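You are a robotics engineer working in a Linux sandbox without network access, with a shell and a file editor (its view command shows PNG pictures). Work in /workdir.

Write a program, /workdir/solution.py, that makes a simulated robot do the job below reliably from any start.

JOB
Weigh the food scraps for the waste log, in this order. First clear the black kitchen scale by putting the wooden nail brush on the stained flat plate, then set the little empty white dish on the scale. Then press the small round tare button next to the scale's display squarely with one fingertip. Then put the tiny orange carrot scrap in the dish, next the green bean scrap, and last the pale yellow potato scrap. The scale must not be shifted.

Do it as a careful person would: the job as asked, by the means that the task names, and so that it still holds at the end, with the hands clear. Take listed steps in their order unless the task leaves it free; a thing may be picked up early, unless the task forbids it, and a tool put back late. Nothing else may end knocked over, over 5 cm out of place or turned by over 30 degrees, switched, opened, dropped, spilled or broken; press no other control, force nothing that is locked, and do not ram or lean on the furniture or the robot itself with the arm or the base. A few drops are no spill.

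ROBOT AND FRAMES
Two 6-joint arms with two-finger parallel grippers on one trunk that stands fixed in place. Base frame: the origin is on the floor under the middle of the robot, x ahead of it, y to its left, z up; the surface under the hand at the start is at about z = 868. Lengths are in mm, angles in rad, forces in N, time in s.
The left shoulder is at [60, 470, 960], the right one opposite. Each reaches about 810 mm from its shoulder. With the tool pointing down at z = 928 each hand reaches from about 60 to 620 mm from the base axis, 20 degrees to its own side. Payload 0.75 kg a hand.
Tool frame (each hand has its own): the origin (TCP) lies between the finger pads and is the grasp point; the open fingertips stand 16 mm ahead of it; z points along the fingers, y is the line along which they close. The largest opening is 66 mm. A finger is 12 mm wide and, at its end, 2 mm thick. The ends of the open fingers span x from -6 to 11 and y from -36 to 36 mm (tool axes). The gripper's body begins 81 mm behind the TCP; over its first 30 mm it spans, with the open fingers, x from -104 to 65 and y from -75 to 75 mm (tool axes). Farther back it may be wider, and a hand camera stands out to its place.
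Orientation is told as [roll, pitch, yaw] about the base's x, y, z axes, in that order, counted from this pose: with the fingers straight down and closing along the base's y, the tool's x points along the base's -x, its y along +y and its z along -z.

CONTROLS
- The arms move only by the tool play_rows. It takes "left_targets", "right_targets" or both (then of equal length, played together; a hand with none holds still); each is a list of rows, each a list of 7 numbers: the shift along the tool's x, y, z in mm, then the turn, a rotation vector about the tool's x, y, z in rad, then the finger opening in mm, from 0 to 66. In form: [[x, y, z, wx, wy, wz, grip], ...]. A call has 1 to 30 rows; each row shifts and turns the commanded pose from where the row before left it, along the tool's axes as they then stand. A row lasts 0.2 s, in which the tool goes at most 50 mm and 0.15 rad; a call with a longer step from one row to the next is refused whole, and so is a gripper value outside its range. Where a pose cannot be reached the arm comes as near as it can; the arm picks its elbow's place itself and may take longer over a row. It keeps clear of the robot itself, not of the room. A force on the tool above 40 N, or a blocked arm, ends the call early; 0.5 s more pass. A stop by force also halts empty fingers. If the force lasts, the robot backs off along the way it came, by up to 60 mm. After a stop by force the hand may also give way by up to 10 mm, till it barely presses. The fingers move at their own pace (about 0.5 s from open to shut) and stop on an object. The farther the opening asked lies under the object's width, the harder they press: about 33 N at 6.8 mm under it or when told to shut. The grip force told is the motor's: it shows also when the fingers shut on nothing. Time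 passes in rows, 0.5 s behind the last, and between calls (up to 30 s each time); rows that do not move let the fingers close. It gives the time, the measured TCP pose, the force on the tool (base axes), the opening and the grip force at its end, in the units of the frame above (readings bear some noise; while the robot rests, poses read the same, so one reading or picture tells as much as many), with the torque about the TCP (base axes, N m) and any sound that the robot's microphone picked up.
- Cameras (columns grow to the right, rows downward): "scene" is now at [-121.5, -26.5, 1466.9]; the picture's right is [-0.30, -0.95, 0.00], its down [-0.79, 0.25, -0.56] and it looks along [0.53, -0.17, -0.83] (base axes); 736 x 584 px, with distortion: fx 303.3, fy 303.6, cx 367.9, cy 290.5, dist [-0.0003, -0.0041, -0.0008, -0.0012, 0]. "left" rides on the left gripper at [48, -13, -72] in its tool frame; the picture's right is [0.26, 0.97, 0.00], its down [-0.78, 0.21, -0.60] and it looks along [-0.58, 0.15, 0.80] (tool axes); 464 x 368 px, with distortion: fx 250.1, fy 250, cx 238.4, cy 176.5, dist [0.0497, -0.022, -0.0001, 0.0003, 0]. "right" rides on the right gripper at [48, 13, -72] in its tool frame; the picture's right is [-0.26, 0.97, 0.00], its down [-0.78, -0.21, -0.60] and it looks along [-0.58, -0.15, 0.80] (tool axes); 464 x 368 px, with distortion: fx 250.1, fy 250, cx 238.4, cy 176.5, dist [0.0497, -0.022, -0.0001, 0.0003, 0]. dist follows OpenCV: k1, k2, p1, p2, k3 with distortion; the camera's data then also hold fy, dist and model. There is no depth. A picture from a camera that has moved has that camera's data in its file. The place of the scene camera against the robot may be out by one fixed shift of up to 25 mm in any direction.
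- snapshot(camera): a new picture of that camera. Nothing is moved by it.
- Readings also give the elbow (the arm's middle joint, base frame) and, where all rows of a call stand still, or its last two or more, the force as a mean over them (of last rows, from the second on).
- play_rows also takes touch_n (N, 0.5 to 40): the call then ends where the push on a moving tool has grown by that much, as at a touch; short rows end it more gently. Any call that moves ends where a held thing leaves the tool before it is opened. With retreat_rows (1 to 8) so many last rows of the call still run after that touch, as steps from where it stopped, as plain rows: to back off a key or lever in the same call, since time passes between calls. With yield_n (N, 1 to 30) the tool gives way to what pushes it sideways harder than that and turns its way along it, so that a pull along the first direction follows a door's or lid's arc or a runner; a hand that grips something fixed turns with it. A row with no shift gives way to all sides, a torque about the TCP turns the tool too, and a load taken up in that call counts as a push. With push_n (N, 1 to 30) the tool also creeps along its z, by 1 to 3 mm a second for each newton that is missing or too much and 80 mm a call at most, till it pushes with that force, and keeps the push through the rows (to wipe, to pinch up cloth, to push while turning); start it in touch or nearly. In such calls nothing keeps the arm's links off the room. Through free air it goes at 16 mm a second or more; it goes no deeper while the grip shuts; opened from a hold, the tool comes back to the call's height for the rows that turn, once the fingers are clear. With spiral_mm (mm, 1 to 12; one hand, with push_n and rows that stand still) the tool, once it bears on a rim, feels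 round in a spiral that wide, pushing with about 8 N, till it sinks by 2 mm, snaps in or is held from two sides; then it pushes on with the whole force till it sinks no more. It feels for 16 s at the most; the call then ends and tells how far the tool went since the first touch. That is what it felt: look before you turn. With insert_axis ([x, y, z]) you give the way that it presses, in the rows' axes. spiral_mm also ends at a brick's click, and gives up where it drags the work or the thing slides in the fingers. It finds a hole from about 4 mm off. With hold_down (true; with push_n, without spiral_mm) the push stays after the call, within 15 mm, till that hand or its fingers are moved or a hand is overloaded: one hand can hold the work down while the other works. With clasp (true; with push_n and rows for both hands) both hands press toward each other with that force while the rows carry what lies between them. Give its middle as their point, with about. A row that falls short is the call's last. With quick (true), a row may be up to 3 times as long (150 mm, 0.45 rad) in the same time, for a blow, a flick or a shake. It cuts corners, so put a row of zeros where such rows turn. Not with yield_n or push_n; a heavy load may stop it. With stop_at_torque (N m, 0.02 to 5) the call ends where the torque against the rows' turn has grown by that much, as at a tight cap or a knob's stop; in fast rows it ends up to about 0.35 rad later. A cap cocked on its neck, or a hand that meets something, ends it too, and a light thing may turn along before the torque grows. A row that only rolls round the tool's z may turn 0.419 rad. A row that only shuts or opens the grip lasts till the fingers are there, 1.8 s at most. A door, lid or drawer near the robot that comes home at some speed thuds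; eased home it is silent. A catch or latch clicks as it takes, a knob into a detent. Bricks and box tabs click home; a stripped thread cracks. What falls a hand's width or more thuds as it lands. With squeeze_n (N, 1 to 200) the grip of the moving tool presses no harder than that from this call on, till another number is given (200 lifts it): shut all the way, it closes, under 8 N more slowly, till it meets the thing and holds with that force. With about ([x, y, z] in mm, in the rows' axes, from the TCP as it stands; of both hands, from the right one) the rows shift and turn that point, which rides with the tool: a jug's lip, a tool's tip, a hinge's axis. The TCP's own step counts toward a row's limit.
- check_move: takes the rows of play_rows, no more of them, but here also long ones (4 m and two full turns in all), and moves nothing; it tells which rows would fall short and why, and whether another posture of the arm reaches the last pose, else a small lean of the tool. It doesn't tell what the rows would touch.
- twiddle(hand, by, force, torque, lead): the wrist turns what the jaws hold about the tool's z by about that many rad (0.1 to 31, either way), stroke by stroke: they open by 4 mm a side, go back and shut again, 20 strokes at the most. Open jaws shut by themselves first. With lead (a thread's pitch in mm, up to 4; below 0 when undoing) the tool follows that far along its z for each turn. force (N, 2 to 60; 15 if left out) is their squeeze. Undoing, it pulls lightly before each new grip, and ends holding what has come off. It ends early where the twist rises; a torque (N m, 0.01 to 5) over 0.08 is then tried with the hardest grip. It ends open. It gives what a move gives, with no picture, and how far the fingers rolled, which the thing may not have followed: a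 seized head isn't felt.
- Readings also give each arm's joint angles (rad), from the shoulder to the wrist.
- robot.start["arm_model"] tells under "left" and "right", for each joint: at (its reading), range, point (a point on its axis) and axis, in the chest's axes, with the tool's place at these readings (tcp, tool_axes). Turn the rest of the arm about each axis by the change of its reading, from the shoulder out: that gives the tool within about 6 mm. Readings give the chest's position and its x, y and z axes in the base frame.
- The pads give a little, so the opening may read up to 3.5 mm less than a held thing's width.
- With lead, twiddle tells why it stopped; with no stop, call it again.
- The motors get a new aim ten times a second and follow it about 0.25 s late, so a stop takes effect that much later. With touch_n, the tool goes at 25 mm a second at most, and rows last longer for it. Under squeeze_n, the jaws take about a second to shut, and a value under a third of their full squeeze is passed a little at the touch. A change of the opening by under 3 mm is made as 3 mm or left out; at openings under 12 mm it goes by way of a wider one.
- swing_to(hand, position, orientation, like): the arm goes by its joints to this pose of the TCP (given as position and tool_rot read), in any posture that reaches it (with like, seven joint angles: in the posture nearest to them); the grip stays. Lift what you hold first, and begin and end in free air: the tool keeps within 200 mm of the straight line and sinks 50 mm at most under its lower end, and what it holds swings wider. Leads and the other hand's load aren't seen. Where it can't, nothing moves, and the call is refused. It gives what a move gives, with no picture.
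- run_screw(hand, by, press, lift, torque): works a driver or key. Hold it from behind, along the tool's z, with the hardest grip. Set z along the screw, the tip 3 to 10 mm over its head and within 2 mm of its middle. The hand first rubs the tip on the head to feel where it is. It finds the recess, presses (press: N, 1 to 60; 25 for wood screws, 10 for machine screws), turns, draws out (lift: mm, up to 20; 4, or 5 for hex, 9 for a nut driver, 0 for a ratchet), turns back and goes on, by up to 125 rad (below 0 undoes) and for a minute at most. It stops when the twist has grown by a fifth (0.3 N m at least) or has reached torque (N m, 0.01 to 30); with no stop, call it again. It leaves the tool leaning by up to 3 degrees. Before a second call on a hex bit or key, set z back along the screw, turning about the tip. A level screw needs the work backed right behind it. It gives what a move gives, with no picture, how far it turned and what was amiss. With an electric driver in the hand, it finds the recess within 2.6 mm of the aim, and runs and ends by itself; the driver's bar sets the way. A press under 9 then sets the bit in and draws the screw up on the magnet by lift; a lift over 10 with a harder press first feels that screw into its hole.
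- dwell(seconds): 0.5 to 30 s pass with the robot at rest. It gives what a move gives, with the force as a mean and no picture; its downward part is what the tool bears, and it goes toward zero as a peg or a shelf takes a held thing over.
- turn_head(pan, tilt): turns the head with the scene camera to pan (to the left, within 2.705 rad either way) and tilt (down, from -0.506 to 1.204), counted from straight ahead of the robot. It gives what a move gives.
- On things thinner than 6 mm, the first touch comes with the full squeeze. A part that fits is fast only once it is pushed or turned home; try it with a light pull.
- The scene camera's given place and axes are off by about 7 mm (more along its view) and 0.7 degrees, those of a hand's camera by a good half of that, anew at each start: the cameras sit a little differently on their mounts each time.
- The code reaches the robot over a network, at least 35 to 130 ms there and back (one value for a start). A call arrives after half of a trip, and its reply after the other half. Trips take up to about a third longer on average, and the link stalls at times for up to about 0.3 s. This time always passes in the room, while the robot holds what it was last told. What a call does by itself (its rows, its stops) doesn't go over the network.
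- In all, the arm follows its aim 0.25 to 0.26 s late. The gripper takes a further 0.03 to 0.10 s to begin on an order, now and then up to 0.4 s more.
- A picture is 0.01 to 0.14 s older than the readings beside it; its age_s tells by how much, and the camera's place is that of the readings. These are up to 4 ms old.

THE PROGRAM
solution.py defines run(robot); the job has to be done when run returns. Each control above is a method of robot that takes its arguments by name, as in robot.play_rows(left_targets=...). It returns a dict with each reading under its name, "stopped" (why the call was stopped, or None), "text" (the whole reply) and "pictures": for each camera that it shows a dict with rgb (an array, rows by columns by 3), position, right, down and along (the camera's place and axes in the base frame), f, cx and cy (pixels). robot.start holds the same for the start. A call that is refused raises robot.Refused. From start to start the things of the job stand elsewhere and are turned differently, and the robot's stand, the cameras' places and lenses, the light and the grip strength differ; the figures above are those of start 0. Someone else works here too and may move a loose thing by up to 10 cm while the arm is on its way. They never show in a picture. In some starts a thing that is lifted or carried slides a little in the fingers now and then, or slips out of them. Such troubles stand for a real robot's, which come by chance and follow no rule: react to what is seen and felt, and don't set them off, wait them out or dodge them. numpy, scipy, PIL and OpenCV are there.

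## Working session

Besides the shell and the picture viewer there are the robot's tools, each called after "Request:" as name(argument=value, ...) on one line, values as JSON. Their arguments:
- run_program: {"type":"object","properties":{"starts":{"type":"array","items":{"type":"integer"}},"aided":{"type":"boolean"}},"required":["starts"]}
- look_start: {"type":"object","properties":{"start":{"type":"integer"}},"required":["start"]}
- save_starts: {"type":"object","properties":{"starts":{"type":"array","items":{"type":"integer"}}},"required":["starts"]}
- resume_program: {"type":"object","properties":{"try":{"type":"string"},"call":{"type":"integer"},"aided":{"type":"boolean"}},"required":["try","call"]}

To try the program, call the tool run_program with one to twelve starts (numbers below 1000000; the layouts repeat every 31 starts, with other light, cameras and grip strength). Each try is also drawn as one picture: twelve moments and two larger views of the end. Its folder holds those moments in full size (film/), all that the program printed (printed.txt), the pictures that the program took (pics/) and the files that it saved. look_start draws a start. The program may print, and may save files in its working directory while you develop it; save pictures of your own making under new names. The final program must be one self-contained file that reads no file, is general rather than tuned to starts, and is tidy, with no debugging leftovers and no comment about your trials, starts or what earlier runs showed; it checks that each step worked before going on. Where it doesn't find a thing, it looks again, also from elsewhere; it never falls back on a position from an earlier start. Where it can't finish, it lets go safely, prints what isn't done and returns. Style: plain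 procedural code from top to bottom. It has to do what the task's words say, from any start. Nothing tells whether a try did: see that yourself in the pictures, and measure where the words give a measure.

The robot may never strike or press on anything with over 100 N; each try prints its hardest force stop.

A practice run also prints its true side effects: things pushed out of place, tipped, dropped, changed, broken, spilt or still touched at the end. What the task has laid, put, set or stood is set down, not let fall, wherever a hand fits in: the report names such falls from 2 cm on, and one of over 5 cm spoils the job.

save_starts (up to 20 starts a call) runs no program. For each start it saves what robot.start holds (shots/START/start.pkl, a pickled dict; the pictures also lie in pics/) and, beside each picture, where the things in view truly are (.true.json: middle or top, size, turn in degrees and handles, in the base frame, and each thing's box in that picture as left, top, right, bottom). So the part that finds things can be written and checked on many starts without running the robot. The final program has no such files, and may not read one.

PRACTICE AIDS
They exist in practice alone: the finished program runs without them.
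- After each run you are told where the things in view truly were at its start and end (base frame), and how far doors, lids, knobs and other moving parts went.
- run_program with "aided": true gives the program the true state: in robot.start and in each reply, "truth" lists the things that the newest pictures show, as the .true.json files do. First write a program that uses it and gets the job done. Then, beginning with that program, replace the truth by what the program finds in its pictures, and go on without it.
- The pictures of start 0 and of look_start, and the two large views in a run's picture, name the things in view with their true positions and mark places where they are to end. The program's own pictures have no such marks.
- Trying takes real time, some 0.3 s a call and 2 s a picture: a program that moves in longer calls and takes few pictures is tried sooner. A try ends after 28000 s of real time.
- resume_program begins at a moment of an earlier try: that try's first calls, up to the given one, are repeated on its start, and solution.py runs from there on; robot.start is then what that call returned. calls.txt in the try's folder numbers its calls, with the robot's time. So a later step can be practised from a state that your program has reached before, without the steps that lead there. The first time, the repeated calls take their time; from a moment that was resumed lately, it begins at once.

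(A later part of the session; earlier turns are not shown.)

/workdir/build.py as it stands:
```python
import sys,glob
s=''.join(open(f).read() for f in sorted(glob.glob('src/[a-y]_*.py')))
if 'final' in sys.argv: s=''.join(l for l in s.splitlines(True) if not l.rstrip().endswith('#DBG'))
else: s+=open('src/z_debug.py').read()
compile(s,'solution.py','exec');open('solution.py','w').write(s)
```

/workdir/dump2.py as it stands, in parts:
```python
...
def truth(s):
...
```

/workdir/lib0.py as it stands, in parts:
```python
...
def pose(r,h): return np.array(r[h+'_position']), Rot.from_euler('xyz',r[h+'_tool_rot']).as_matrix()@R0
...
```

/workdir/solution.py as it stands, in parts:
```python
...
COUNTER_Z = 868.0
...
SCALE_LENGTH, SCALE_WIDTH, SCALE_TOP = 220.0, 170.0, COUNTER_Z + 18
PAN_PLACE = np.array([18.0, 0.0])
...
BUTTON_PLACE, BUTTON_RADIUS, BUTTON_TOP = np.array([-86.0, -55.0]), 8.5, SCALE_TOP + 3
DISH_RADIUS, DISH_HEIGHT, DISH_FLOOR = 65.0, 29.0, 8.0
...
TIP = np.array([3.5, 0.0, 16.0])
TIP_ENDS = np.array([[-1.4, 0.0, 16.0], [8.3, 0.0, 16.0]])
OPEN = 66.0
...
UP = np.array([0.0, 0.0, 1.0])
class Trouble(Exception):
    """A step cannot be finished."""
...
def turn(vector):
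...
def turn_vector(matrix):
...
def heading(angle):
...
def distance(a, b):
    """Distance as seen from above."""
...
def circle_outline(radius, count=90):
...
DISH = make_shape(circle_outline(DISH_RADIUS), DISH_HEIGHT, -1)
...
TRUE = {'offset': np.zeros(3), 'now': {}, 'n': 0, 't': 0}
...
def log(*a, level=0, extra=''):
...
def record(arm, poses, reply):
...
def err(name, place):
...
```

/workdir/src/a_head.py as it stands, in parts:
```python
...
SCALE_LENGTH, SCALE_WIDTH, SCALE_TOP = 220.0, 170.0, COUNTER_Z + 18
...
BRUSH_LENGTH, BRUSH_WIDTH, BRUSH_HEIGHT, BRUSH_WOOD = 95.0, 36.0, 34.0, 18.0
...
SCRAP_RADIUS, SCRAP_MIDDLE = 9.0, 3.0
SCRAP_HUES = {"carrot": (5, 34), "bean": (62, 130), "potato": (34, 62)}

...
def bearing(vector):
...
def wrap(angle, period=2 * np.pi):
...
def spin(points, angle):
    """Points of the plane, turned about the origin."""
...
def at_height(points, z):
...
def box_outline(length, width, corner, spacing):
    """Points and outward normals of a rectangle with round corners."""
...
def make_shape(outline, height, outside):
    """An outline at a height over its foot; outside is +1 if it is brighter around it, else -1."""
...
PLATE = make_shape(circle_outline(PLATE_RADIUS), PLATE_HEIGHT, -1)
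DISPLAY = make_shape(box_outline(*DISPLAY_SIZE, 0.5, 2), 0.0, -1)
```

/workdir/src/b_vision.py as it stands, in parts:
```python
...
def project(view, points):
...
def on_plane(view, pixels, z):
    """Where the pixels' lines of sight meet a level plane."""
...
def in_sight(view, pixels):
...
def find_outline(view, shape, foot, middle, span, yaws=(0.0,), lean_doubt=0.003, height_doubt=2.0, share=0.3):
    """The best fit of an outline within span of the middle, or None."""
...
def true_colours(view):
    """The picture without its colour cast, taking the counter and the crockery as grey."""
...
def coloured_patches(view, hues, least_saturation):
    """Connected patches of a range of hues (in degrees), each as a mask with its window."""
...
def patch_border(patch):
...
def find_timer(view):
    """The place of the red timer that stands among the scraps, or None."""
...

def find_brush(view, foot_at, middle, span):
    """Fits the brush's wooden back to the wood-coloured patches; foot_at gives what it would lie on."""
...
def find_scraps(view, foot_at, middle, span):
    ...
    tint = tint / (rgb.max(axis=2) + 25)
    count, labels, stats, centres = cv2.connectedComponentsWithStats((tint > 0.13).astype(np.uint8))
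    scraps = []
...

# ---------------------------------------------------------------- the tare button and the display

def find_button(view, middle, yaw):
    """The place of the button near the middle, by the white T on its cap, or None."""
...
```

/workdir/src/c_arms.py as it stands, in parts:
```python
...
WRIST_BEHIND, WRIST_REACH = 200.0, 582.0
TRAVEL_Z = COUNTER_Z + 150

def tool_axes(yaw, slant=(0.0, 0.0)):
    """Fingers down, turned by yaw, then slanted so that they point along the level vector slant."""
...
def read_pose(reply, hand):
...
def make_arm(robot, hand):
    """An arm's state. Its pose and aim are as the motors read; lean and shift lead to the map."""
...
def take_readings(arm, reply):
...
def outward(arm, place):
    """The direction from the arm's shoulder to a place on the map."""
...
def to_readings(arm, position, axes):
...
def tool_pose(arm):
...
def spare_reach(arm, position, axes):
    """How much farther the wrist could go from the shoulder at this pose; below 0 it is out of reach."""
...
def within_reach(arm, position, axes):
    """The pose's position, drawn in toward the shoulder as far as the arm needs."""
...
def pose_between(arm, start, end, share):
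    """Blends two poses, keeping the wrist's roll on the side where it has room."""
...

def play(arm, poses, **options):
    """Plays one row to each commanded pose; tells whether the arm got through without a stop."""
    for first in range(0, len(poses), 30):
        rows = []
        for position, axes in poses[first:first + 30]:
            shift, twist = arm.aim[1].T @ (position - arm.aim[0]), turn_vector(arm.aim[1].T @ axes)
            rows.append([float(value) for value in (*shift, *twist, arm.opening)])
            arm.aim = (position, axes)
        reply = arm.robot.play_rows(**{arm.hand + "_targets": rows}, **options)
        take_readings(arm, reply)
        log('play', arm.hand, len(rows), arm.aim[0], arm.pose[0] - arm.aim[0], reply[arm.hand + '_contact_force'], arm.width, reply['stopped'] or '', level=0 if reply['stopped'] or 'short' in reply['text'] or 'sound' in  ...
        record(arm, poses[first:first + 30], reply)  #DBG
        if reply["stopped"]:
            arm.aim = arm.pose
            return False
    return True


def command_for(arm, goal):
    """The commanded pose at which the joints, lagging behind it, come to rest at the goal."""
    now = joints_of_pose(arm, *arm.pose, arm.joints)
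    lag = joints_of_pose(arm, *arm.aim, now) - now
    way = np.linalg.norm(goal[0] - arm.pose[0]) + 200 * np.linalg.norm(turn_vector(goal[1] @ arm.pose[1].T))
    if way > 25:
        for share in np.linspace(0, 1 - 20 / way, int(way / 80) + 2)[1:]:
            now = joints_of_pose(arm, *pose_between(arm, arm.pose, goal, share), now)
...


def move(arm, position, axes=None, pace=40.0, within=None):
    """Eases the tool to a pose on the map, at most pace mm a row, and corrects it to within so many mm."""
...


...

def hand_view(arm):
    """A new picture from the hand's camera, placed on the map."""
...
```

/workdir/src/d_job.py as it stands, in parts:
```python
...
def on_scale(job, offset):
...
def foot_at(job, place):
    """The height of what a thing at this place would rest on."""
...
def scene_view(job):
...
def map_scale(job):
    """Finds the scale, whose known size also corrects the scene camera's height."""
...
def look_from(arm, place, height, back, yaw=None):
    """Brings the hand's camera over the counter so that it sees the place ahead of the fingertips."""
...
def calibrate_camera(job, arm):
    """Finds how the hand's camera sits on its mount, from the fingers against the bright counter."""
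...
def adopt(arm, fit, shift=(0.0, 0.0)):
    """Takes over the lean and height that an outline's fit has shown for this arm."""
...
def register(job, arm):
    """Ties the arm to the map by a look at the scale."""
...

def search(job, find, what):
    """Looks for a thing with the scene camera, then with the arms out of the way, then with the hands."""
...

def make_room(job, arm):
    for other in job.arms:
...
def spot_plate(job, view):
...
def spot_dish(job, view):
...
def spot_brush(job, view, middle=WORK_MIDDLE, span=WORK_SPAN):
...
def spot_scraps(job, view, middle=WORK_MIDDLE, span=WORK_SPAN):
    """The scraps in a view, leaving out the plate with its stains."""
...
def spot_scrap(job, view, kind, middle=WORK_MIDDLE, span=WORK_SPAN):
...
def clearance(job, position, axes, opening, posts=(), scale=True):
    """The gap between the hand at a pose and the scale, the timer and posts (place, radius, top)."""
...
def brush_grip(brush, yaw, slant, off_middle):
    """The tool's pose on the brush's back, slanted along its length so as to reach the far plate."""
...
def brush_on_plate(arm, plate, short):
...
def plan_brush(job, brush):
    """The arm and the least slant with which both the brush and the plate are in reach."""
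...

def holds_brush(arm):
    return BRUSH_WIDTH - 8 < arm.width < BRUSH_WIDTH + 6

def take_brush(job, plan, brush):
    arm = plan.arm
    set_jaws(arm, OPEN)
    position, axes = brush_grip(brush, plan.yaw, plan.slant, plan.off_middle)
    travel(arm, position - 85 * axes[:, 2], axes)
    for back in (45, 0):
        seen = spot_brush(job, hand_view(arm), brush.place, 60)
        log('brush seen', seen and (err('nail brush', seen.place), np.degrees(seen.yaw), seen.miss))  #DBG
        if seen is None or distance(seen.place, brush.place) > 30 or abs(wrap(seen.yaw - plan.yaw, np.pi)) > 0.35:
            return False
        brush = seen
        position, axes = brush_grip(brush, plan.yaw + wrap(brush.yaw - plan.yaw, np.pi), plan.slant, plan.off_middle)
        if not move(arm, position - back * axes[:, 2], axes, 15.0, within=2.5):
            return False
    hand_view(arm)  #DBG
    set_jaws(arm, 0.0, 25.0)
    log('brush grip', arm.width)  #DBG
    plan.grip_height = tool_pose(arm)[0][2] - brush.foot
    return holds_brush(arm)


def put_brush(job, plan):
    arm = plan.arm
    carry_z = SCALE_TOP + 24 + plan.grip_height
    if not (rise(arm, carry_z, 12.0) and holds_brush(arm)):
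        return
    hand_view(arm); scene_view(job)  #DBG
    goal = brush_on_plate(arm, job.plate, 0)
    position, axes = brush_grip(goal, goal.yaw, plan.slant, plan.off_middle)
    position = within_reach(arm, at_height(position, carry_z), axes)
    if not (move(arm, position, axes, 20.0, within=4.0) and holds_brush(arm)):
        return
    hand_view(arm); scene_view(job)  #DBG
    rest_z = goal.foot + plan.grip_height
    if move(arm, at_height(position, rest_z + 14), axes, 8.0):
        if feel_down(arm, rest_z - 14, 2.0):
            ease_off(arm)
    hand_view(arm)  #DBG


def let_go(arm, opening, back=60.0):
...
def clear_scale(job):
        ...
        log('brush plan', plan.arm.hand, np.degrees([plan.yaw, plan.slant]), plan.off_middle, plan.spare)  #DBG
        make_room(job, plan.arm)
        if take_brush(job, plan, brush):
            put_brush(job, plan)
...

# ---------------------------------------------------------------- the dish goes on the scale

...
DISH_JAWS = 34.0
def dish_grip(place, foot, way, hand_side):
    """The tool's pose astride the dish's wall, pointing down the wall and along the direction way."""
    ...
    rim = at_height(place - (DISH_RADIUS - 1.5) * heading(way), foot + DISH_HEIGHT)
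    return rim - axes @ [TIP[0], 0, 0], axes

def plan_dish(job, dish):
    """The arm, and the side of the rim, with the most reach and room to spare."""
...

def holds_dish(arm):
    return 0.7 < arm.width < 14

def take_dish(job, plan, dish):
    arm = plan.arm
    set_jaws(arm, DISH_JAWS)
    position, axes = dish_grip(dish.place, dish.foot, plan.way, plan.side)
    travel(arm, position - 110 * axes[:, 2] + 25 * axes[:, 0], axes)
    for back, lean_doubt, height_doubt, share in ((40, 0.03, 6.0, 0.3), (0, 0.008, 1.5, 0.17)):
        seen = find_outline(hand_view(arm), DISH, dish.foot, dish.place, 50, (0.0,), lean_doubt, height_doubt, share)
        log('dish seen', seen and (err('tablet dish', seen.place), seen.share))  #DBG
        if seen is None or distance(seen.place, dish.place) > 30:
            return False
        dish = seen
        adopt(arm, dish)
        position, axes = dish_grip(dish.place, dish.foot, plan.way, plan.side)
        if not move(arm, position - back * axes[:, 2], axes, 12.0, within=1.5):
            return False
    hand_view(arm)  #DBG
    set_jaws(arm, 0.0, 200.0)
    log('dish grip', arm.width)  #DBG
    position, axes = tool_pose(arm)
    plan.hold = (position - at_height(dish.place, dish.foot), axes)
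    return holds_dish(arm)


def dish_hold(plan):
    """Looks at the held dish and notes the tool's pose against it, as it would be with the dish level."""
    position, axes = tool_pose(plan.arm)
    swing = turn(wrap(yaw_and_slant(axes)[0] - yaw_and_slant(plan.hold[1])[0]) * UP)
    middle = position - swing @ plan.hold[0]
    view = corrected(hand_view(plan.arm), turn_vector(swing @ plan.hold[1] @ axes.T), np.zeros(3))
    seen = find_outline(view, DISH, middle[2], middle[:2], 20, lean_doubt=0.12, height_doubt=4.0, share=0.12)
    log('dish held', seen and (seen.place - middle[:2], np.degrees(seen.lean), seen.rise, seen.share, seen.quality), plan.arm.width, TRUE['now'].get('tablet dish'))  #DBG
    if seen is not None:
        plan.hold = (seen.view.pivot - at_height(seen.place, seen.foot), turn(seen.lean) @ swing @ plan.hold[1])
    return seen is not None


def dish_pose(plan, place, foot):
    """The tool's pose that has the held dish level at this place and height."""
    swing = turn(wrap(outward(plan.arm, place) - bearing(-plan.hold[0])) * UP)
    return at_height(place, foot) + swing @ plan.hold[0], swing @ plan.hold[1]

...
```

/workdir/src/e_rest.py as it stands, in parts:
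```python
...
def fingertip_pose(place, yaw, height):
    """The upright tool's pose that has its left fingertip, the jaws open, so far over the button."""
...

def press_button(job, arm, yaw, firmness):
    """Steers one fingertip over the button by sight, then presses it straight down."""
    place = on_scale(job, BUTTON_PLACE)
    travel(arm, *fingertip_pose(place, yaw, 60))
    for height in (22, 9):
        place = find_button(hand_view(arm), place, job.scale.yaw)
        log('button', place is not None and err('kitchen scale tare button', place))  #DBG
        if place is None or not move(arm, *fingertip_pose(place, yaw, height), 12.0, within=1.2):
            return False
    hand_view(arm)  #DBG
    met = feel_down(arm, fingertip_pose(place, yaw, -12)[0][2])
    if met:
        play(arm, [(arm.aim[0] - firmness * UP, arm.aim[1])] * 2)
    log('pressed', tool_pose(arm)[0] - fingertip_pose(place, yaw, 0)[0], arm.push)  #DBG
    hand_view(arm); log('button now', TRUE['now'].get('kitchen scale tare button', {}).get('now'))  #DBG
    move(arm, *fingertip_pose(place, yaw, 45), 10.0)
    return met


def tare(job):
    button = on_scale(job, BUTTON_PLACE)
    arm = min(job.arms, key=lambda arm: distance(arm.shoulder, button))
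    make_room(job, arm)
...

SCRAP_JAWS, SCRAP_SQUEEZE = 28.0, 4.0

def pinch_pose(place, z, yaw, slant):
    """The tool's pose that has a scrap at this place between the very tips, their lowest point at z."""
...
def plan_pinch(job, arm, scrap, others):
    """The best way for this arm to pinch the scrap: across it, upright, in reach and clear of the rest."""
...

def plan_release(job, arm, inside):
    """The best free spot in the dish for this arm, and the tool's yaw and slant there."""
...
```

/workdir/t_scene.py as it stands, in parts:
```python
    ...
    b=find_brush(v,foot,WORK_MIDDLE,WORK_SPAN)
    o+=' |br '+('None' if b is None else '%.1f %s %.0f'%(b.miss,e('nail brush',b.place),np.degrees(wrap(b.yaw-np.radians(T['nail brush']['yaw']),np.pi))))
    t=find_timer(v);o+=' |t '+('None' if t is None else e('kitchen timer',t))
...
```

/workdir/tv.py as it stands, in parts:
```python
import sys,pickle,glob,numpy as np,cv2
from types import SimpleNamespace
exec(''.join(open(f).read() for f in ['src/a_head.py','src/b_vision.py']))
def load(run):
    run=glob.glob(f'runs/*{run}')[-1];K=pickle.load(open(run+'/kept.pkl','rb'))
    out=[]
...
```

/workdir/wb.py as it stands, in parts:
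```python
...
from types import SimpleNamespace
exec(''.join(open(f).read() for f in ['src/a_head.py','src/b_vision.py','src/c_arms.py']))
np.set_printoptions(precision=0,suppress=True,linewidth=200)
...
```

```bash
cd /workdir && cp -r src src_old1 && python3 - <<'E'
import re
s=open('src/b_vision.py').read()
a=s.index('def find_brush(');b=s.index('# ---------------------------------------------------------------- the tare button and the display')
new='''def brush_silhouette(view, place, yaw, foot):
    """The corners of the brush's wooden back as the view would show it."""
    top = foot + BRUSH_HEIGHT
    block = [at_height(place + spin(BRUSH.points * scale, yaw), z)
             for scale, z in (([0.95, 0.86], top), (1, top - 4), (1, top - BRUSH_WOOD))]
    corners = project(view, np.vstack(block))
    return corners[cv2.convexHull(corners.astype(np.float32), returnPoints=False)[:, 0]]


def find_brush(view, foot_at, middle, span):
    """Fits the brush's wooden back to the wood-coloured patches; foot_at gives what it would lie on."""
    clear = SimpleNamespace(free=cv2.erode(view.free, np.ones((3, 3))))
    fits = []
    for patch in coloured_patches(view, (16, 50), 0.27):
        border = patch_border(patch)
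        foot = foot_at(on_plane(view, border.mean(axis=0), SCALE_TOP + BRUSH_HEIGHT))
        level = foot + BRUSH_HEIGHT - BRUSH_WOOD / 2
        _, sides, angle = cv2.minAreaRect(on_plane(view, border, level).astype(np.float32))
        place = on_plane(view, border.mean(axis=0), level)
        border = border[in_sight(clear, border)]
        if (np.abs(place - middle) > span).any() or not 55 < max(sides) < 400 or len(border) < 30:
            continue
        pixel = np.linalg.norm(at_height(place, level) - view.position) / view.focal[0]

        def misses(v):
            hull = brush_silhouette(view, v[:2], v[2], foot + v[3])
            edges = np.roll(hull, -1, axis=0) - hull
            normals = np.c_[edges[:, 1], -edges[:, 0]] / (np.linalg.norm(edges, axis=1, keepdims=True) + 1e-9)
            return np.r_[(border @ normals.T - (hull * normals).sum(axis=1)).max(axis=1) * pixel, [v[3]] * 4]

        yaw = np.radians(angle) + (np.pi / 2 if sides[1] > sides[0] else 0)
        best = least_squares(misses, [*place, yaw, 0], loss="soft_l1", x_scale=[1, 1, 0.03, 1], max_nfev=40).x
        hull = np.round(brush_silhouette(view, best[:2], best[2], foot + best[3])).astype(np.int32)
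        body = cv2.fillConvexPoly(np.zeros(patch.shape, np.uint8), hull, 1) > 0
        overlap = (body & patch).sum() / ((body & (view.free > 0)) | patch).sum()
        if overlap > 0.62 and (body & patch).sum() > 0.45 * cv2.contourArea(hull):
            fits.append(SimpleNamespace(place=best[:2], yaw=best[2], foot=foot, overlap=overlap))
            fits[-1].rise = best[3]  #DBG
    return max(fits, key=lambda fit: fit.overlap, default=None)


def find_scraps(view, foot_at, middle, span):
    """All small ovals in the scraps' hues within span of the middle, the most vivid first."""
    rgb = true_colours(view)
    tint = (np.maximum(rgb[..., 0], rgb[..., 1]) - rgb[..., 2]) / (rgb.max(axis=2) + 25)
    vivid = rgb * np.maximum(tint, 0.01)[..., None] ** 2
    hues = cv2.cvtColor(cv2.GaussianBlur(vivid, (0, 0), 1.0), cv2.COLOR_RGB2HSV)[..., 0]
    nearest = np.argmin([np.abs(hues - np.mean(band)) for band in SCRAP_HUES.values()], axis=0)
    count, labels, stats, centres = cv2.connectedComponentsWithStats((tint > 0.13).astype(np.uint8))
    scraps = []
    for label in np.nonzero(stats[1:, cv2.CC_STAT_AREA] >= 4)[0] + 1:
        foot = foot_at(on_plane(view, centres[label], SCALE_TOP))
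        place = on_plane(view, centres[label], foot + SCRAP_MIDDLE)
        pixel = np.linalg.norm(at_height(place, foot) - view.position) / view.focal[0]
        if (np.abs(place - middle) > span).any() or stats[label, 2:4].max() * pixel > 70:
            continue
        for index, (kind, (low, high)) in enumerate(SCRAP_HUES.items()):
            part = (labels == label) & (nearest == index)
            if part.sum() < max(4, 0.15 * stats[label, cv2.CC_STAT_AREA]):
                continue
            strength = np.percentile(tint[part], 85)
            pixels = np.argwhere(part & (tint > 0.55 * strength))[:, ::-1]
            if strength < 0.18 or len(pixels) < 4:
                continue
            spots = on_plane(view, pixels, foot + SCRAP_MIDDLE)
            spread, axes = np.linalg.eigh(np.cov(spots.T))
            width, length = 4 * np.sqrt(np.maximum(spread, 0))
            hue = cv2.cvtColor(vivid[part].mean(axis=0)[None, None], cv2.COLOR_RGB2HSV)[0, 0, 0]
            if low < hue < high and 9 < length < 32 and 5 < width < 20 and rgb[part].max(axis=1).mean() > 40:
                scraps.append(SimpleNamespace(kind=kind, place=spots.mean(axis=0), yaw=bearing(axes[:, 1]),
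                                              foot=foot, strength=strength))
                scraps[-1].hue, scraps[-1].size = hue, (length, width)  #DBG
    return sorted(scraps, key=lambda scrap: -scrap.strength)


'''
s=s[:a]+new+s[b:]
s=s.replace("    count, labels, stats, centres = cv2.connectedComponentsWithStats((tint","    _, labels, stats, centres = cv2.connectedComponentsWithStats((tint")
open('src/b_vision.py','w').write(s)
h=open('src/a_head.py').read()
h=h.replace('''{"carrot": (5, 34), "bean": (62, 130), "potato": (34, 62)}''','''{"carrot": (13, 30.5), "bean": (62, 105), "potato": (38, 56)}''')
h=h.replace('''DISPLAY = make_shape''','''BRUSH = make_shape(box_outline(BRUSH_LENGTH, BRUSH_WIDTH, 11, 40), BRUSH_HEIGHT, -1)
DISPLAY = make_shape''')
open('src/a_head.py','w').write(h)
t=open('t_scene.py').read().replace('b.miss','b.overlap').replace("'%.1f %s %.0f'","'%.2f %s %.0f'");open('t_scene.py','w').write(t)
E
python3 t_scene.py | sed 's/.*|br /br /' | cut -c1-150
cat > tb.py <<'E'
from tv import *
import glob
np.set_printoptions(precision=1,suppress=True,linewidth=200)
for run in sorted(glob.glob('runs/00[89]*')):
    K=load(run[5:]);n=0
    for i,v in enumerate(K):
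        if v.fn=='take_brush' and 'nail brush' in v.truth and n<4:
            n+=1
            t=v.truth['nail brush'];p=np.array(t['centre'][:2])-v.offset[:2]
            b=find_brush(v,lambda p:SCALE_TOP,p,70)
            print(run[5:],i,None if b is None else (b.place-p,round(np.degrees(wrap(b.yaw-np.radians(t['yaw']),np.pi)),1),'ov %.2f rise %.1f'%(b.overlap,b.rise)))
E
python3 tb.py
```

```text
br 0.92 [ 5. -2.] -1 |t [-0.  1.] c24/0.45 b80/0.27 p43/0.26
br 0.94 [7. 2.] 1 |t [ 7. -0.] c21/0.41 p42/0.29 b84/0.27
br 0.95 [4. 1.] -0 |t [ 7. -1.] c24/0.53 b80/0.34 p43/0.31
br 0.96 [4. 2.] 0 |t [ 5. -1.] c25/0.57 b77/0.39 p45/0.35
br 0.95 [6. 2.] -1 |t [4. 0.] c23/0.47 p42/0.29 b81/0.26
br 0.97 [5. 2.] 0 |t [ 5. -1.] c23/0.48 b80/0.31 p44/0.31
br 0.93 [4. 4.] 1 |t [ 8. -1.] c21/0.44 p41/0.28 b83/0.23
br 0.96 [ 5. -1.] 1 |t [ 4. -1.] c24/0.45 b83/0.27 p43/0.25
br 0.95 [6. 2.] -1 |t [ 4. -0.] c22/0.55 b82/0.34 p43/0.32
br 0.96 [5. 2.] 0 |t [ 6. -0.] c24/0.46 p43/0.32 b78/0.20
br 0.93 [7. 1.] -1 |t [0. 2.] c23/0.44 b80/0.30
br 0.87 [7. 1.] 1 |t [ 6. -1.] c21/0.45 p42/0.25 b83/0.24
br 0.97 [5. 2.] -0 |t [ 3. -1.] c22/0.49 p43/0.33 b79/0.29
br 0.95 [4. 3.] -1 |t [ 7. -1.] c24/0.51 b79/0.36 p44/0.32
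br 0.94 [6. 3.] -0 |t [4. 0.] c23/0.51 b80/0.28
br 0.96 [6. 2.] -0 |t [4. 1.] c24/0.53 b79/0.34 p43/0.29
br 0.97 [5. 2.] 0 |t [ 7. -0.] c22/0.51 p42/0.32 b81/0.31
br 0.92 [6. 1.] 1 |t [ 4. -1.] c23/0.52 b81/0.37 p43/0.31
br 0.94 [5. 1.] -1 |t [ 1. -1.] c22/0.41 b78/0.32 p43/0.27
br 0.93 [6. 1.] 0 |t [3. 0.] c23/0.58 b81/0.38 p43/0.34
br 0.98 [5. 2.] 0 |t [ 7. -0.] c24/0.49 b80/0.34 p43/0.29
br 0.95 [5. 1.] -0 |t [ 3. -0.] c23/0.57 b79/0.32 p42/0.31
br 0.95 [5. 1.] 0 |t [3. 0.] c23/0.53 b80/0.34 p43/0.31
br 0.93 [ 5. -1.] -0 |t [0. 2.] c!![ 371. -308.]23/0.42 b80/0.27 p44/0.25
br 0.96 [5. 1.] 1 |t [ 7. -1.] c24/0.53 b80/0.33
br 0.92 [8. 0.] -1 |t [6. 3.] c22/0.37 b85/0.26 p41/0.24
br 0.92 [3. 2.] 0 |t [ 4. -1.] c22/0.46 p44/0.29 b79/0.29
br 0.89 [6. 1.] -1 |t [0. 0.] c23/0.48 b81/0.29 p42/0.29
br 0.97 [4. 2.] 0 |t [ 3. -0.] c23/0.51 b80/0.36 p44/0.36
br 0.96 [7. 1.] 0 |t [7. 4.] c22/0.38 b83/0.23 p42/0.21
br 0.89 [12. -0.] 1 |t [3. 1.] c21/0.48 p41/0.28 b84/0.26
br 0.90 [ 4. -2.] 1 |t [ 4. -1.] c23/0.48 p44/0.28 b79/0.27
br 0.90 [6. 2.] 1 |t [9. 2.] c21/0.31 b83/0.24
br 0.98 [6. 1.] -1 |t [3. 2.] c21/0.38 p44/0.25 b!![ 294. -291.]83/0.23
br 0.97 [6. 1.] 1 |t [3. 0.] c23/0.51 b82/0.33 p43/0.32
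br 0.95 [5. 1.] 0 |t [ 6. -1.] c24/0.56 b79/0.36 p44/0.35
br 0.93 [5. 1.] -1 |t [-0.  0.] c25/0.58 b79/0.39 p44/0.34
br 0.92 [5. 4.] -1 |t [ 6. -1.] c21/0.41 p42/0.26 b81/0.20
br 0.97 [ 5. -1.] 2 |t [ 6. -2.] c24/0.51 b79/0.32 p43/0.27
br 0.95 [5. 2.] -2 |t [2. 2.] c21/0.46 b79/0.31 p44/0.27
2.4911441802978516
008_start0 6 (array([ 6.1, -0.7]), np.float64(1.8), 'ov 0.97 rise 1.7')
008_start0 7 (array([ 5.9, -1.6]), np.float64(1.2), 'ov 0.98 rise 2.9')
008_start0 8 (array([ 5.8, -2.4]), np.float64(1.0), 'ov 0.98 rise 3.2')
008_start26 7 (array([ 3.1, -9.1]), np.float64(2.5), 'ov 0.99 rise 5.0')
008_start26 10 (array([ 3.1, -6.4]), np.float64(2.3), 'ov 0.98 rise 3.6')
008_start26 11 (array([ 3. , -5.6]), np.float64(3.0), 'ov 0.98 rise 4.4')
008_start26 12 (array([ 3. , -5.4]), np.float64(2.7), 'ov 0.98 rise 3.7')
008_start3 6 (array([-4.4, -3.1]), np.float64(-0.5), 'ov 0.96 rise 0.4')
008_start3 7 (array([-4.2, -4.3]), np.float64(-0.2), 'ov 0.96 rise 0.3')
008_start3 8 (array([-3.8, -4.9]), np.float64(-0.6), 'ov 0.97 rise 0.1')
009_start1 6 (array([12.8,  1.3]), np.float64(-4.5), 'ov 0.97 rise 8.1')
009_start1 7 (array([12.3,  0.1]), np.float64(-5.1), 'ov 0.96 rise 8.0')
009_start1 10 (array([12.7,  1.1]), np.float64(-4.5), 'ov 0.96 rise 8.3')
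009_start1 11 (array([12.2,  0. ]), np.float64(-5.1), 'ov 0.96 rise 7.9')
009_start2 6 (array([ 4.2, -1.4]), np.float64(2.5), 'ov 0.97 rise 3.8')
009_start2 7 (array([ 4.1, -3.5]), np.float64(1.8), 'ov 0.96 rise 4.2')
009_start2 10 (array([ 4.1, -1.5]), np.float64(2.5), 'ov 0.97 rise 3.5')
009_start2 11 (array([ 4.1, -3.5]), np.float64(1.9), 'ov 0.96 rise 4.3')
009_start26 7 (array([ 2.1, -6.2]), np.float64(1.9), 'ov 0.97 rise 5.2')
009_start26 8 (array([ 1.5, -6.4]), np.float64(2.2), 'ov 0.98 rise 4.6')
009_start26 9 (array([ 1.7, -6.3]), np.float64(2.5), 'ov 0.98 rise 4.3')
009_start5 6 (array([-3.6, -9.4]), np.float64(0.8), 'ov 0.99 rise 4.0')
009_start5 9 (array([-3.6, -5.7]), np.float64(0.9), 'ov 0.97 rise 1.0')
009_start5 10 (array([-4. , -5.9]), np.float64(0.9), 'ov 0.98 rise 1.1')
009_start5 11 (array([-4. , -5.7]), np.float64(0.6), 'ov 0.98 rise 1.1')
009_start7 6 (array([-0.5, -4.2]), np.float64(-0.6), 'ov 0.97 rise -1.0')
009_start7 7 (array([-0.8, -4.9]), np.float64(-1.0), 'ov 0.96 rise -0.3')
009_start7 8 (array([-0.6, -4.8]), np.float64(-0.7), 'ov 0.96 rise 0.3')
009_start8 6 (array([-1. ,  1.6]), np.float64(-1.9), 'ov 0.97 rise 1.8')
009_start8 7 (array([-0.5,  1.6]), np.float64(-2.0), 'ov 0.97 rise 1.6')
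009_start8 8 (array([0.2, 1.8]), np.float64(-2.2), 'ov 0.98 rise 1.6')
```

```bash
cd /workdir && python3 - <<'E'
s=open('src/b_vision.py').read()
s=s.replace("yaw=best[2], foot=foot, overlap=overlap))","yaw=best[2], foot=foot + best[3], overlap=overlap))")
s=s.replace("            fits[-1].rise = best[3]  #DBG\n","")
open('src/b_vision.py','w').write(s)

s=open('src/c_arms.py').read()
a=s.index('def play(');b=s.index('def command_for(');c=s.index('def move(')
play='''def play(arm, poses, **options):
    """Plays one row to each commanded pose; tells whether the arm got through."""
    for first in range(0, len(poses), 30):
        rows, (last, last_axes) = [], arm.aim
        for position, axes in poses[first:first + 30]:
            step = np.r_[last_axes.T @ (position - last), turn_vector(last_axes.T @ axes), arm.opening]
            rows.append(step.tolist())
            last, last_axes = position, axes
        reply = arm.robot.play_rows(**{arm.hand + "_targets": rows}, **options)
        fell_short = "short by" in reply["text"]
        if reply["stopped"]:
            arm.aim = read_pose(reply, arm.hand)
        elif fell_short:
            arm.aim = command_for(arm, read_pose(reply, arm.hand))
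        else:
            arm.aim = (last, last_axes)
        take_readings(arm, reply)
        log('play', arm.hand, len(rows), arm.aim[0], arm.pose[0] - arm.aim[0], reply[arm.hand + '_contact_force'], arm.width, reply['stopped'] or '', level=0 if reply['stopped'] or 'short' in reply['text'] or 'sound' in reply['text'] or 'heard' in reply['text'] else 2, extra=reply['text'])  #DBG
        record(arm, poses[first:first + 30], reply)  #DBG
        if reply["stopped"] or fell_short:
            return False
    return True


'''
rest='''def move(arm, position, axes=None, pace=40.0):
    """Eases the tool to a pose on the map, at most pace mm a row; tells whether it got through."""
    axes = tool_pose(arm)[1] if axes is None else axes
    goal = to_readings(arm, np.asarray(position, float), axes)
    for _ in range(3):
        start, end = arm.aim, command_for(arm, goal)
        sweep = sum(np.linalg.norm(turn_vector(pose_between(arm, start, end, share + 0.25)[1]
                                               @ pose_between(arm, start, end, share)[1].T))
                    for share in (0, 0.25, 0.5, 0.75))
        count = int(1.6 * max(np.linalg.norm(end[0] - start[0]) / pace, sweep / 0.12)) + 2
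        shares = (1 - np.cos(np.linspace(0, np.pi, count + 1)[1:])) / 2
        if not play(arm, [pose_between(arm, start, end, share) for share in shares] + [end]):
            return False
        if distance(arm.pose[0], goal[0]) < 5:
            break
    log('moved', arm.hand, position, 'err', arm.pose[0] - goal[0], np.degrees(turn_vector(arm.pose[1] @ goal[1].T)), 'tries', _ + 1, level=1)  #DBG
    return True


def rise(arm, z, pace=25.0):
    """Lifts the TCP to at least this height; the soft arm may need a second go."""
    for _ in range(3):
        position, axes = tool_pose(arm)
        if position[2] > z - 4:
            break
        if not move(arm, within_reach(arm, at_height(position, z), axes), axes, pace):
            return False
    return True


def travel(arm, position, axes):
    """Takes the empty hand up, across and down to a pose."""
    if distance(tool_pose(arm)[0], position) > 40:
        above = within_reach(arm, at_height(position, TRAVEL_Z), axes)
        if not rise(arm, TRAVEL_Z, 40.0) or (position[2] < TRAVEL_Z and not move(arm, above, axes)):
            return False
    return move(arm, position, axes)


def park(arm):
    """Takes the hand out of the scene camera's way, beside its shoulder."""
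    home = arm.shoulder + [200, 0.1 * arm.shoulder[1], 160] + arm.shift
    for lift in (40, 80, 120):
        if np.linalg.norm(tool_pose(arm)[0] - home) < 30:
            return
        rise(arm, TRAVEL_Z + lift, 40.0)
        move(arm, home, tool_axes(0.0), 48.0)


def set_jaws(arm, opening, squeeze=200.0):
    arm.opening = opening
    play(arm, [arm.aim] * 3, squeeze_n=squeeze)


def holds(arm):
    return arm.opening == 0 and arm.width > 0.7


def feel_down(arm, highest, lowest, step=1.5):
    """Sinks in small steps till the tool meets something, as expected between two heights of the TCP.

    Friction also stalls the arm for a moment, so above the highest only a clear push counts as a touch.
    """
    heights, free_push = [arm.pose[0][2]], np.inf
    while tool_pose(arm)[0][2] > lowest:
        if not play(arm, [(arm.aim[0] - step * UP, arm.aim[1])]):
            return True
        heights.append(arm.pose[0][2])
        trailing = arm.pose[0][2] - arm.aim[0][2]
        if heights[-2] - heights[-1] > 0.8 * step:
            free_push = arm.push
        stalled = trailing > 6 and len(heights) > 3 and heights[-4] - heights[-1] < 0.6 * step
        pushing = trailing > 6 and arm.push > free_push + 8
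        if trailing > 19 or pushing or (stalled and tool_pose(arm)[0][2] < highest):
            log('touch', arm.hand, 'at %.1f in' % tool_pose(arm)[0][2], highest, lowest, 'steps', -np.diff(heights)[-8:], 'trail', trailing, 'push', arm.push, free_push)  #DBG
            return True
    log('no touch', arm.hand, tool_pose(arm)[0][2], 'steps', -np.diff(heights)[-8:])  #DBG
    return False


def ease_off(arm):
    """Takes back the part of the command that presses on what the tool has met."""
    play(arm, [(at_height(arm.aim[0], arm.pose[0][2] - 1), arm.aim[1])])


def carry(arm, position, axes, pace):
    """Lifts the load to a pose's height and takes it across; tells whether it got there, still held."""
    for higher in (0, 20):
        goal = within_reach(arm, position + higher * UP, axes)
        arrived = rise(arm, goal[2], 12.0) and holds(arm) and move(arm, goal, axes, pace)
        if arrived or not holds(arm):
            return holds(arm)
    return False


def set_down(arm, rest_z):
    """Lowers the load till it bears on something, which is expected with the TCP at rest_z."""
    position, axes = tool_pose(arm)
    if position[2] > rest_z + 18:
        move(arm, at_height(position, rest_z + 14), axes, 8.0)
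    if holds(arm) and feel_down(arm, rest_z + 9, rest_z - 30):
        ease_off(arm)


def let_go(arm, opening, back):
    """Opens the jaws and draws the fingers straight back."""
    set_jaws(arm, opening)
    position, axes = tool_pose(arm)
    move(arm, position - back * axes[:, 2] + 8 * UP, axes, 15.0)


'''
d=s.index('def hand_view(')
s=s[:a]+s[b:c]+play+rest+s[d:]
s=s.replace("TRAVEL_Z = COUNTER_Z + 150","TRAVEL_Z = COUNTER_Z + 110")
open('src/c_arms.py','w').write(s)

s=open('src/d_job.py').read()
a=s.index('def search(');b=s.index('def make_room(')
s=s[:a]+'''def search(job, find, what, near=None):
    """Looks for a thing with the scene camera, then with the hands' cameras, first near a likely place."""
    for arm in job.arms:
        park(arm)
    found = find(scene_view(job))
    places = [np.array([ahead, job.scale.place[1] + aside])
              for aside in (-230, 230, 0, -400, 400) for ahead in (400, 280, 520)]
    for place in ([] if near is None else [near]) + places:
        if found is not None:
            break
        arm = min(job.arms, key=lambda arm: distance(arm.shoulder, place))
        make_room(job, arm)
        found = find(look_from(arm, place, 200, 50))
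    if found is None:
        raise Trouble(f"the {what} was not found")
    return found


'''+s[b:]
a=s.index('def holds_brush(')
s=s[:a]+'''def take_brush(job, plan, brush):
    """Closes in on the brush by sight and grips its back; tells whether it is held."""
    arm = plan.arm
    set_jaws(arm, OPEN)
    position, axes = brush_grip(brush, plan.yaw, plan.slant, plan.off_middle)
    if not travel(arm, position - 85 * axes[:, 2], axes):
        return False
    for back in (45, 0):
        seen = spot_brush(job, hand_view(arm), brush.place, 60)
        log('brush seen', seen and (err('nail brush', seen.place), np.degrees(seen.yaw), seen.foot, seen.overlap))  #DBG
        if seen is None or distance(seen.place, brush.place) > 30 or abs(wrap(seen.yaw - plan.yaw, np.pi)) > 0.35:
            return False
        brush = seen
        position, axes = brush_grip(brush, plan.yaw + wrap(brush.yaw - plan.yaw, np.pi), plan.slant, plan.off_middle)
        if not move(arm, position - back * axes[:, 2], axes, 15.0):
            return False
    hand_view(arm)  #DBG
    set_jaws(arm, 0.0, 25.0)
    log('brush grip', arm.width, tool_pose(arm)[0] - position)  #DBG
    plan.grip_height = tool_pose(arm)[0][2] - brush.foot
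    return BRUSH_WIDTH - 8 < arm.width < BRUSH_WIDTH + 6


def put_brush(job, plan):
    arm = plan.arm
    goal = brush_on_plate(arm, job.plate, 0)
    position, axes = brush_grip(goal, goal.yaw, plan.slant, plan.off_middle)
    carry(arm, at_height(position, SCALE_TOP + 26 + plan.grip_height), axes, 20.0)
    hand_view(arm); scene_view(job)  #DBG
    if holds(arm):
        set_down(arm, foot_at(job, tool_pose(arm)[0][:2]) + plan.grip_height)
    hand_view(arm)  #DBG


def clear_scale(job):
    for _ in range(8):
        job.plate = search(job, lambda view: spot_plate(job, view), "plate")
        brush = search(job, lambda view: spot_brush(job, view), "brush")
        log('plate', err('used plate', job.plate.place), 'brush', err('nail brush', brush.place), 'apart', distance(brush.place, job.plate.place))  #DBG
        if distance(brush.place, job.plate.place) < 55:
            return
        plan = plan_brush(job, brush)
        log('brush plan', plan.arm.hand, np.degrees([plan.yaw, plan.slant]), plan.off_middle, plan.spare)  #DBG
        if take_brush(job, plan, brush):
            put_brush(job, plan)
        let_go(plan.arm, OPEN, 60.0)
    raise Trouble("the brush does not stay on the plate")


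'''+s[s.index('# ---------------------------------------------------------------- the dish goes on the scale'):s.index('def holds_dish(')]+'''def take_dish(job, plan, dish):
    """Closes in on the dish by sight and grips its wall; tells whether it is held."""
    arm = plan.arm
    set_jaws(arm, DISH_JAWS)
    position, axes = dish_grip(dish.place, dish.foot, plan.way, plan.side)
    if not travel(arm, position - 110 * axes[:, 2] + 25 * axes[:, 0], axes):
        return False
    seen = find_outline(hand_view(arm), DISH, dish.foot, dish.place, 50, lean_doubt=0.03, height_doubt=6.0)
    log('dish seen', seen and (err('tablet dish', seen.place), seen.share))  #DBG
    if seen is None or distance(seen.place, dish.place) > 30:
        return False
    dish = seen
    adopt(arm, dish)
    position, axes = dish_grip(dish.place, dish.foot, plan.way, plan.side)
    if not move(arm, position - 40 * axes[:, 2], axes, 12.0):
        return False
    seen = find_outline(hand_view(arm), DISH, dish.foot, dish.place, 50, lean_doubt=0.008, share=0.17)
    log('dish still', seen and (seen.place - dish.place, seen.share))  #DBG
    if seen is None or distance(seen.place, dish.place) > 11:
        return False
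    if not move(arm, position - 5 * axes[:, 2], axes, 12.0) or feel_down(arm, position[2], position[2] + 1):
        return False
    hand_view(arm)  #DBG
    set_jaws(arm, 0.0)
    log('dish grip', arm.width, (tool_pose(arm)[0] - position) @ axes)  #DBG
    plan.hold = (tool_pose(arm)[0] - at_height(dish.place, dish.foot), axes)
    return holds(arm) and arm.width < 14


def put_dish(job, plan):
    arm, (offset, axes) = plan.arm, plan.hold
    pan = on_scale(job, PAN_PLACE)
    swing = turn(wrap(outward(arm, pan) - plan.way) * UP)
    carry(arm, at_height(pan, SCALE_TOP + 27) + swing @ offset, swing @ axes, 18.0)
    hand_view(arm); scene_view(job); log('dish carried', TRUE['now'].get('tablet dish'))  #DBG
    if holds(arm):
        over_scale = distance(tool_pose(arm)[0] - swing @ offset, pan) < SCALE_LENGTH / 2
        set_down(arm, (SCALE_TOP if over_scale else COUNTER_Z) + offset[2])
    hand_view(arm); log('dish set', TRUE['now'].get('tablet dish'))  #DBG


def set_dish(job):
    for _ in range(8):
        job.dish = search(job, lambda view: spot_dish(job, view), "dish", job.dish and job.dish.place)
        log('dish', err('tablet dish', job.dish.place), job.dish.foot, 'off pan', distance(job.dish.place, on_scale(job, PAN_PLACE)))  #DBG
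        if distance(job.dish.place, on_scale(job, PAN_PLACE)) < 24:
            return
        plan = plan_dish(job, job.dish)
        log('dish plan', plan.arm.hand, np.degrees(plan.way), plan.reach)  #DBG
        make_room(job, plan.arm)
        if take_dish(job, plan, job.dish):
            put_dish(job, plan)
        let_go(plan.arm, 22.0, 50.0)
    raise Trouble("the dish does not stay on the scale")


'''
s=s.replace("        if take_brush(job, plan, brush):","        make_room(job, plan.arm)\n        if take_brush(job, plan, brush):")
s=s.replace("return rim - axes @ [TIP[0], 0, 0], axes","return rim - axes @ [TIP[0], 0, 2], axes")
open('src/d_job.py','w').write(s)

s=open('src/e_rest.py').read()
a=s.index('def press_button(');b=s.index('def tare(')
s=s[:a]+'''def press_button(job, arm, yaw, firmness):
    """Steers one fingertip over the button by sight, then presses it straight down."""
    place = on_scale(job, BUTTON_PLACE)
    if not travel(arm, *fingertip_pose(place, yaw, 65)):
        return False
    for height in (30, 11, None):
        place = find_button(hand_view(arm), place, job.scale.yaw)
        log('button', place is not None and err('kitchen scale tare button', place))  #DBG
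        if place is None or (height and not move(arm, *fingertip_pose(place, yaw, height), 12.0)):
            return False
    touch = fingertip_pose(place, yaw, 0)[0]
    log('button off', tool_pose(arm)[0] - touch)  #DBG
    met = distance(tool_pose(arm)[0], touch) < 4 and feel_down(arm, touch[2] + 6, touch[2] - 14)
    if met:
        play(arm, [(arm.aim[0] - firmness * UP, arm.aim[1])] * 2)
    log('pressed', tool_pose(arm)[0] - touch, arm.push)  #DBG
    hand_view(arm); log('button now', TRUE['now'].get('kitchen scale tare button', {}).get('now'))  #DBG
    move(arm, *fingertip_pose(place, yaw, 45), 10.0)
    return met


'''+s[b:]
a=s.index('def plan_release(')
s=s[:a]+'''def plan_release(job, arm):
    """The best free spot in the dish for this arm, from the dish's middle, and the tool's slant there."""
    floor = job.dish.foot + DISH_FLOOR
    wall = [(job.dish.place + (DISH_RADIUS - 8) * heading(angle), 8.0, job.dish.foot + DISH_HEIGHT)
            for angle in np.linspace(0, 2 * np.pi, 28, endpoint=False)]
    yaw = outward(arm, job.dish.place)
    plans = []
    for spot in spin(np.vstack([circle_outline(19, 12)[0], [0, 0]]), yaw):
        apart = min((distance(spot, taken) for taken in job.filled.values()), default=1.6 * np.linalg.norm(spot))
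        for slant in np.radians([0, 10, 20, 28, 35, 40, 45]):
            position, axes = pinch_pose(job.dish.place + spot, floor + 2, yaw, slant)
            reach = spare_reach(arm, position + 35 * UP, axes)
            room = clearance(job, position, axes, RELEASE_JAWS, wall, scale=False)
            merit = (min(reach, 0) * 5 + min(reach, 40) * 0.1 + min(room, 4) * 6 + min(room, 12)
                     + min(apart, 31) - 10 * slant)
            plans.append(SimpleNamespace(spot=spot, yaw=yaw, slant=slant, reach=reach, room=room, merit=merit))
    return max(plans, key=lambda plan: plan.merit)


def in_dish(job, scrap):
    return distance(scrap.place, job.dish.place) < DISH_RADIUS - 10


def plan_scrap(job, scrap, scraps):
    others = [other for other in scraps if other is not scrap]
    plans = [SimpleNamespace(arm=arm, kind=scrap.kind, pinch=plan_pinch(job, arm, scrap, others),
                             release=plan_release(job, arm)) for arm in job.arms]
    plan = max(plans, key=lambda plan: plan.pinch.merit + plan.release.merit)
    if min(plan.pinch.reach, plan.release.reach) < -25:
        raise Trouble(f"the {scrap.kind} scrap is out of reach")
    return plan


def tips_height(arm):
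    position, axes = tool_pose(arm)
    return position[2] + (TIP_ENDS @ axes[2]).min()


def take_scrap(job, plan, scrap):
    """Closes in on the scrap by sight, feels for the top it lies on, and pinches it gently."""
    arm, yaw, slant, first_place = plan.arm, plan.pinch.yaw, plan.pinch.slant, scrap.place
    set_jaws(arm, SCRAP_JAWS)
    if not travel(arm, *pinch_pose(scrap.place, scrap.foot + 75, yaw, slant)):
        return False
    for height in (32, 13, 0) * 3:
        scrap = spot_scrap(job, hand_view(arm), plan.kind, scrap.place, 40)
        log('scrap seen', height, scrap and (err(plan.kind + ' scrap', scrap.place), scrap.size, scrap.hue, scrap.strength))  #DBG
        if scrap is None or distance(scrap.place, first_place) > 28:
            return False
        position, axes = pinch_pose(scrap.place, scrap.foot, yaw, slant)
        if height == 0:
            along, across = spin((position - tool_pose(arm)[0])[:2], -yaw)
            log('off', along, across)  #DBG
            if abs(along) < 3.5 and abs(across) < 5:
                set_jaws(arm, 0.0, SCRAP_SQUEEZE)
                log('pinch', arm.width); hand_view(arm)  #DBG
                return 2.5 < arm.width < 20
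        if not move(arm, position + (height or 55) * UP, axes, 12.0):
            return False
        if height == 13:
            if not feel_down(arm, position[2] + 8, position[2] - 14):
                return False
            log('z fix', scrap.foot - tips_height(arm), arm.shift[2])  #DBG
            arm.shift = arm.shift + np.clip(scrap.foot - tips_height(arm), -8, 14) * UP
            ease_off(arm)
    return False


def carry_height(job, plan):
    """The least height of the fingertips at which the scrap gets over the dish's rim and past the timer."""
    release, (start, start_axes) = plan.release, tool_pose(plan.arm)
    for z in job.dish.foot + DISH_HEIGHT + np.arange(14, 40, 4):
        lifted = start + (z - tips_height(plan.arm)) * UP, start_axes
        end = pinch_pose(job.dish.place + release.spot, z, release.yaw, release.slant)
        if all(clearance(job, *pose_between(plan.arm, lifted, end, share), SCRAP_JAWS) > 13
               for share in np.linspace(0, 1, 12)):
            break
    return z


def put_scrap(job, plan):
    """Carries the scrap over the dish, checks by sight where the dish is, and sets the scrap down in it."""
    arm, release, dish = plan.arm, plan.release, job.dish
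    taken_from = tool_pose(arm)
    z = carry_height(job, plan)
    log('carry z', z)  #DBG
    if carry(arm, *pinch_pose(dish.place + release.spot, z, release.yaw, release.slant), 25.0):
        dish = find_outline(hand_view(arm), DISH, dish.foot, dish.place, 30, lean_doubt=0.008, share=0.2)
        log('dish under', dish and (dish.place - job.dish.place, dish.share, dish.rise))  #DBG
        dish = dish or spot_dish(job, scene_view(job))
        if dish is not None and distance(dish.place, job.dish.place) < 25:
            position, axes = pinch_pose(dish.place + release.spot, dish.foot + DISH_FLOOR, release.yaw, release.slant)
            if move(arm, position + 12 * UP, axes, 8.0):
                set_down(arm, position[2])
                job.filled[plan.kind] = release.spot
                log('release at', tool_pose(arm)[0] - position, arm.width); hand_view(arm)  #DBG
                return
    if holds(arm) and carry(arm, taken_from[0] + (z - COUNTER_Z) * UP, taken_from[1], 25.0):
        set_down(arm, taken_from[0][2])


def seen_in_dish(job, arm):
    """The kinds of scrap that the hand's camera shows in the dish."""
    view = look_from(arm, job.dish.place, 150, 40)
    scraps = [scrap for scrap in spot_scraps(job, view, job.dish.place, DISH_RADIUS) if in_dish(job, scrap)]
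    log('in dish', [(s.kind, s.place - job.dish.place, round(float(s.hue)), round(float(s.strength), 2)) for s in scraps])  #DBG
    return {scrap.kind for scrap in scraps}


def weigh_scrap(job, kind):
    last_place = None
    for _ in range(8):
        set_dish(job)
        scraps = search(job, lambda view: spot_scrap(job, view, kind) and spot_scraps(job, view),
                        kind + " scrap", last_place)
        scrap = next(scrap for scrap in scraps if scrap.kind == kind)
        log('scraps', kind, [(s.kind, err(s.kind + ' scrap', s.place), round(float(s.strength), 2)) for s in scraps])  #DBG
        if in_dish(job, scrap):
            return
        last_place = scrap.place
        job.filled.pop(kind, None)
        plan = plan_scrap(job, scrap, scraps)
        log('scrap plan', plan.arm.hand, np.degrees([plan.pinch.yaw, scrap.yaw, plan.pinch.slant, plan.release.slant]), 'reach', plan.pinch.reach, plan.release.reach, 'room', plan.pinch.room, plan.release.room)  #DBG
        make_room(job, plan.arm)
        taken = take_scrap(job, plan, scrap)
        if taken:
            put_scrap(job, plan)
        set_jaws(plan.arm, RELEASE_JAWS if taken else SCRAP_JAWS)
        rise(plan.arm, TRAVEL_Z, 12.0)
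        if taken and kind in seen_in_dish(job, plan.arm):
            return
    raise Trouble(f"the {kind} scrap does not get into the dish")


# ---------------------------------------------------------------- the whole job

def get_ready(job):
    for arm in job.arms:
        park(arm)
    map_scale(job)
    job.timer = find_timer(scene_view(job))
    for arm in job.arms:
        calibrate_camera(job, arm)
        register(job, arm)
        park(arm)


def check_all(job):
    """Goes over the result once more and mends what no longer holds."""
    clear_scale(job)
    set_dish(job)
    arm = min(job.arms, key=lambda arm: distance(arm.shoulder, job.dish.place))
    make_room(job, arm)
    inside = seen_in_dish(job, arm)
    for kind in SCRAP_HUES:
        if kind not in inside:
            weigh_scrap(job, kind)


def withdraw(arm):
    """Sets down whatever the hand still holds, and takes it clear."""
    try:
        if holds(arm):
            if feel_down(arm, SCALE_TOP + 60, COUNTER_Z, 2.5):
                ease_off(arm)
            let_go(arm, min(arm.width + 16, OPEN), 50.0)
        park(arm)
    except arm.robot.Refused as refusal:
        print(f"The {arm.hand} arm could not be withdrawn: {refusal}")


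def run(robot):
    job = SimpleNamespace(robot=robot, arms=[make_arm(robot, hand) for hand in ("left", "right")],
                          scene_shift=np.zeros(3), scale=None, plate=None, dish=None, timer=None, filled={})
    undone = ["brush on the plate", "dish on the scale", "tare",
              *(kind + " scrap in the dish" for kind in SCRAP_HUES), "last check"]
    try:
        get_ready(job)
        clear_scale(job)
        undone.pop(0)
        set_dish(job)
        undone.pop(0)
        tare(job)
        undone.pop(0)
        for kind in SCRAP_HUES:
            weigh_scrap(job, kind)
            undone.pop(0)
        check_all(job)
        print("Done: the brush is on the plate, the scale is tared and the three scraps are in the dish.")
    except (Trouble, robot.Refused) as problem:
        print(f"Stopped: {problem}. Not done: {', '.join(undone)}.")
    for arm in job.arms:
        withdraw(arm)
    scene_view(job); log('END', {k: (v.get('centre'), v.get('tilt')) for k, v in TRUE['now'].items()}, level=1)  #DBG
'''
s=s.replace("SCRAP_JAWS, SCRAP_SQUEEZE = 28.0, 4.0","SCRAP_JAWS, RELEASE_JAWS, SCRAP_SQUEEZE = 28.0, 22.0, 4.0")
open('src/e_rest.py','w').write(s)
E
python3 build.py && python3 -m pyflakes solution.py 2>&1 | head; grep -n "within" src/*.py | grep -v within_reach
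```

```text
python3.13: No module named pyflakes
src/b_vision.py:196:    """The best fit of an outline within span of the middle, or None."""
src/b_vision.py:284:    """All small ovals in the scraps' hues within span of the middle, the most vivid first."""
```

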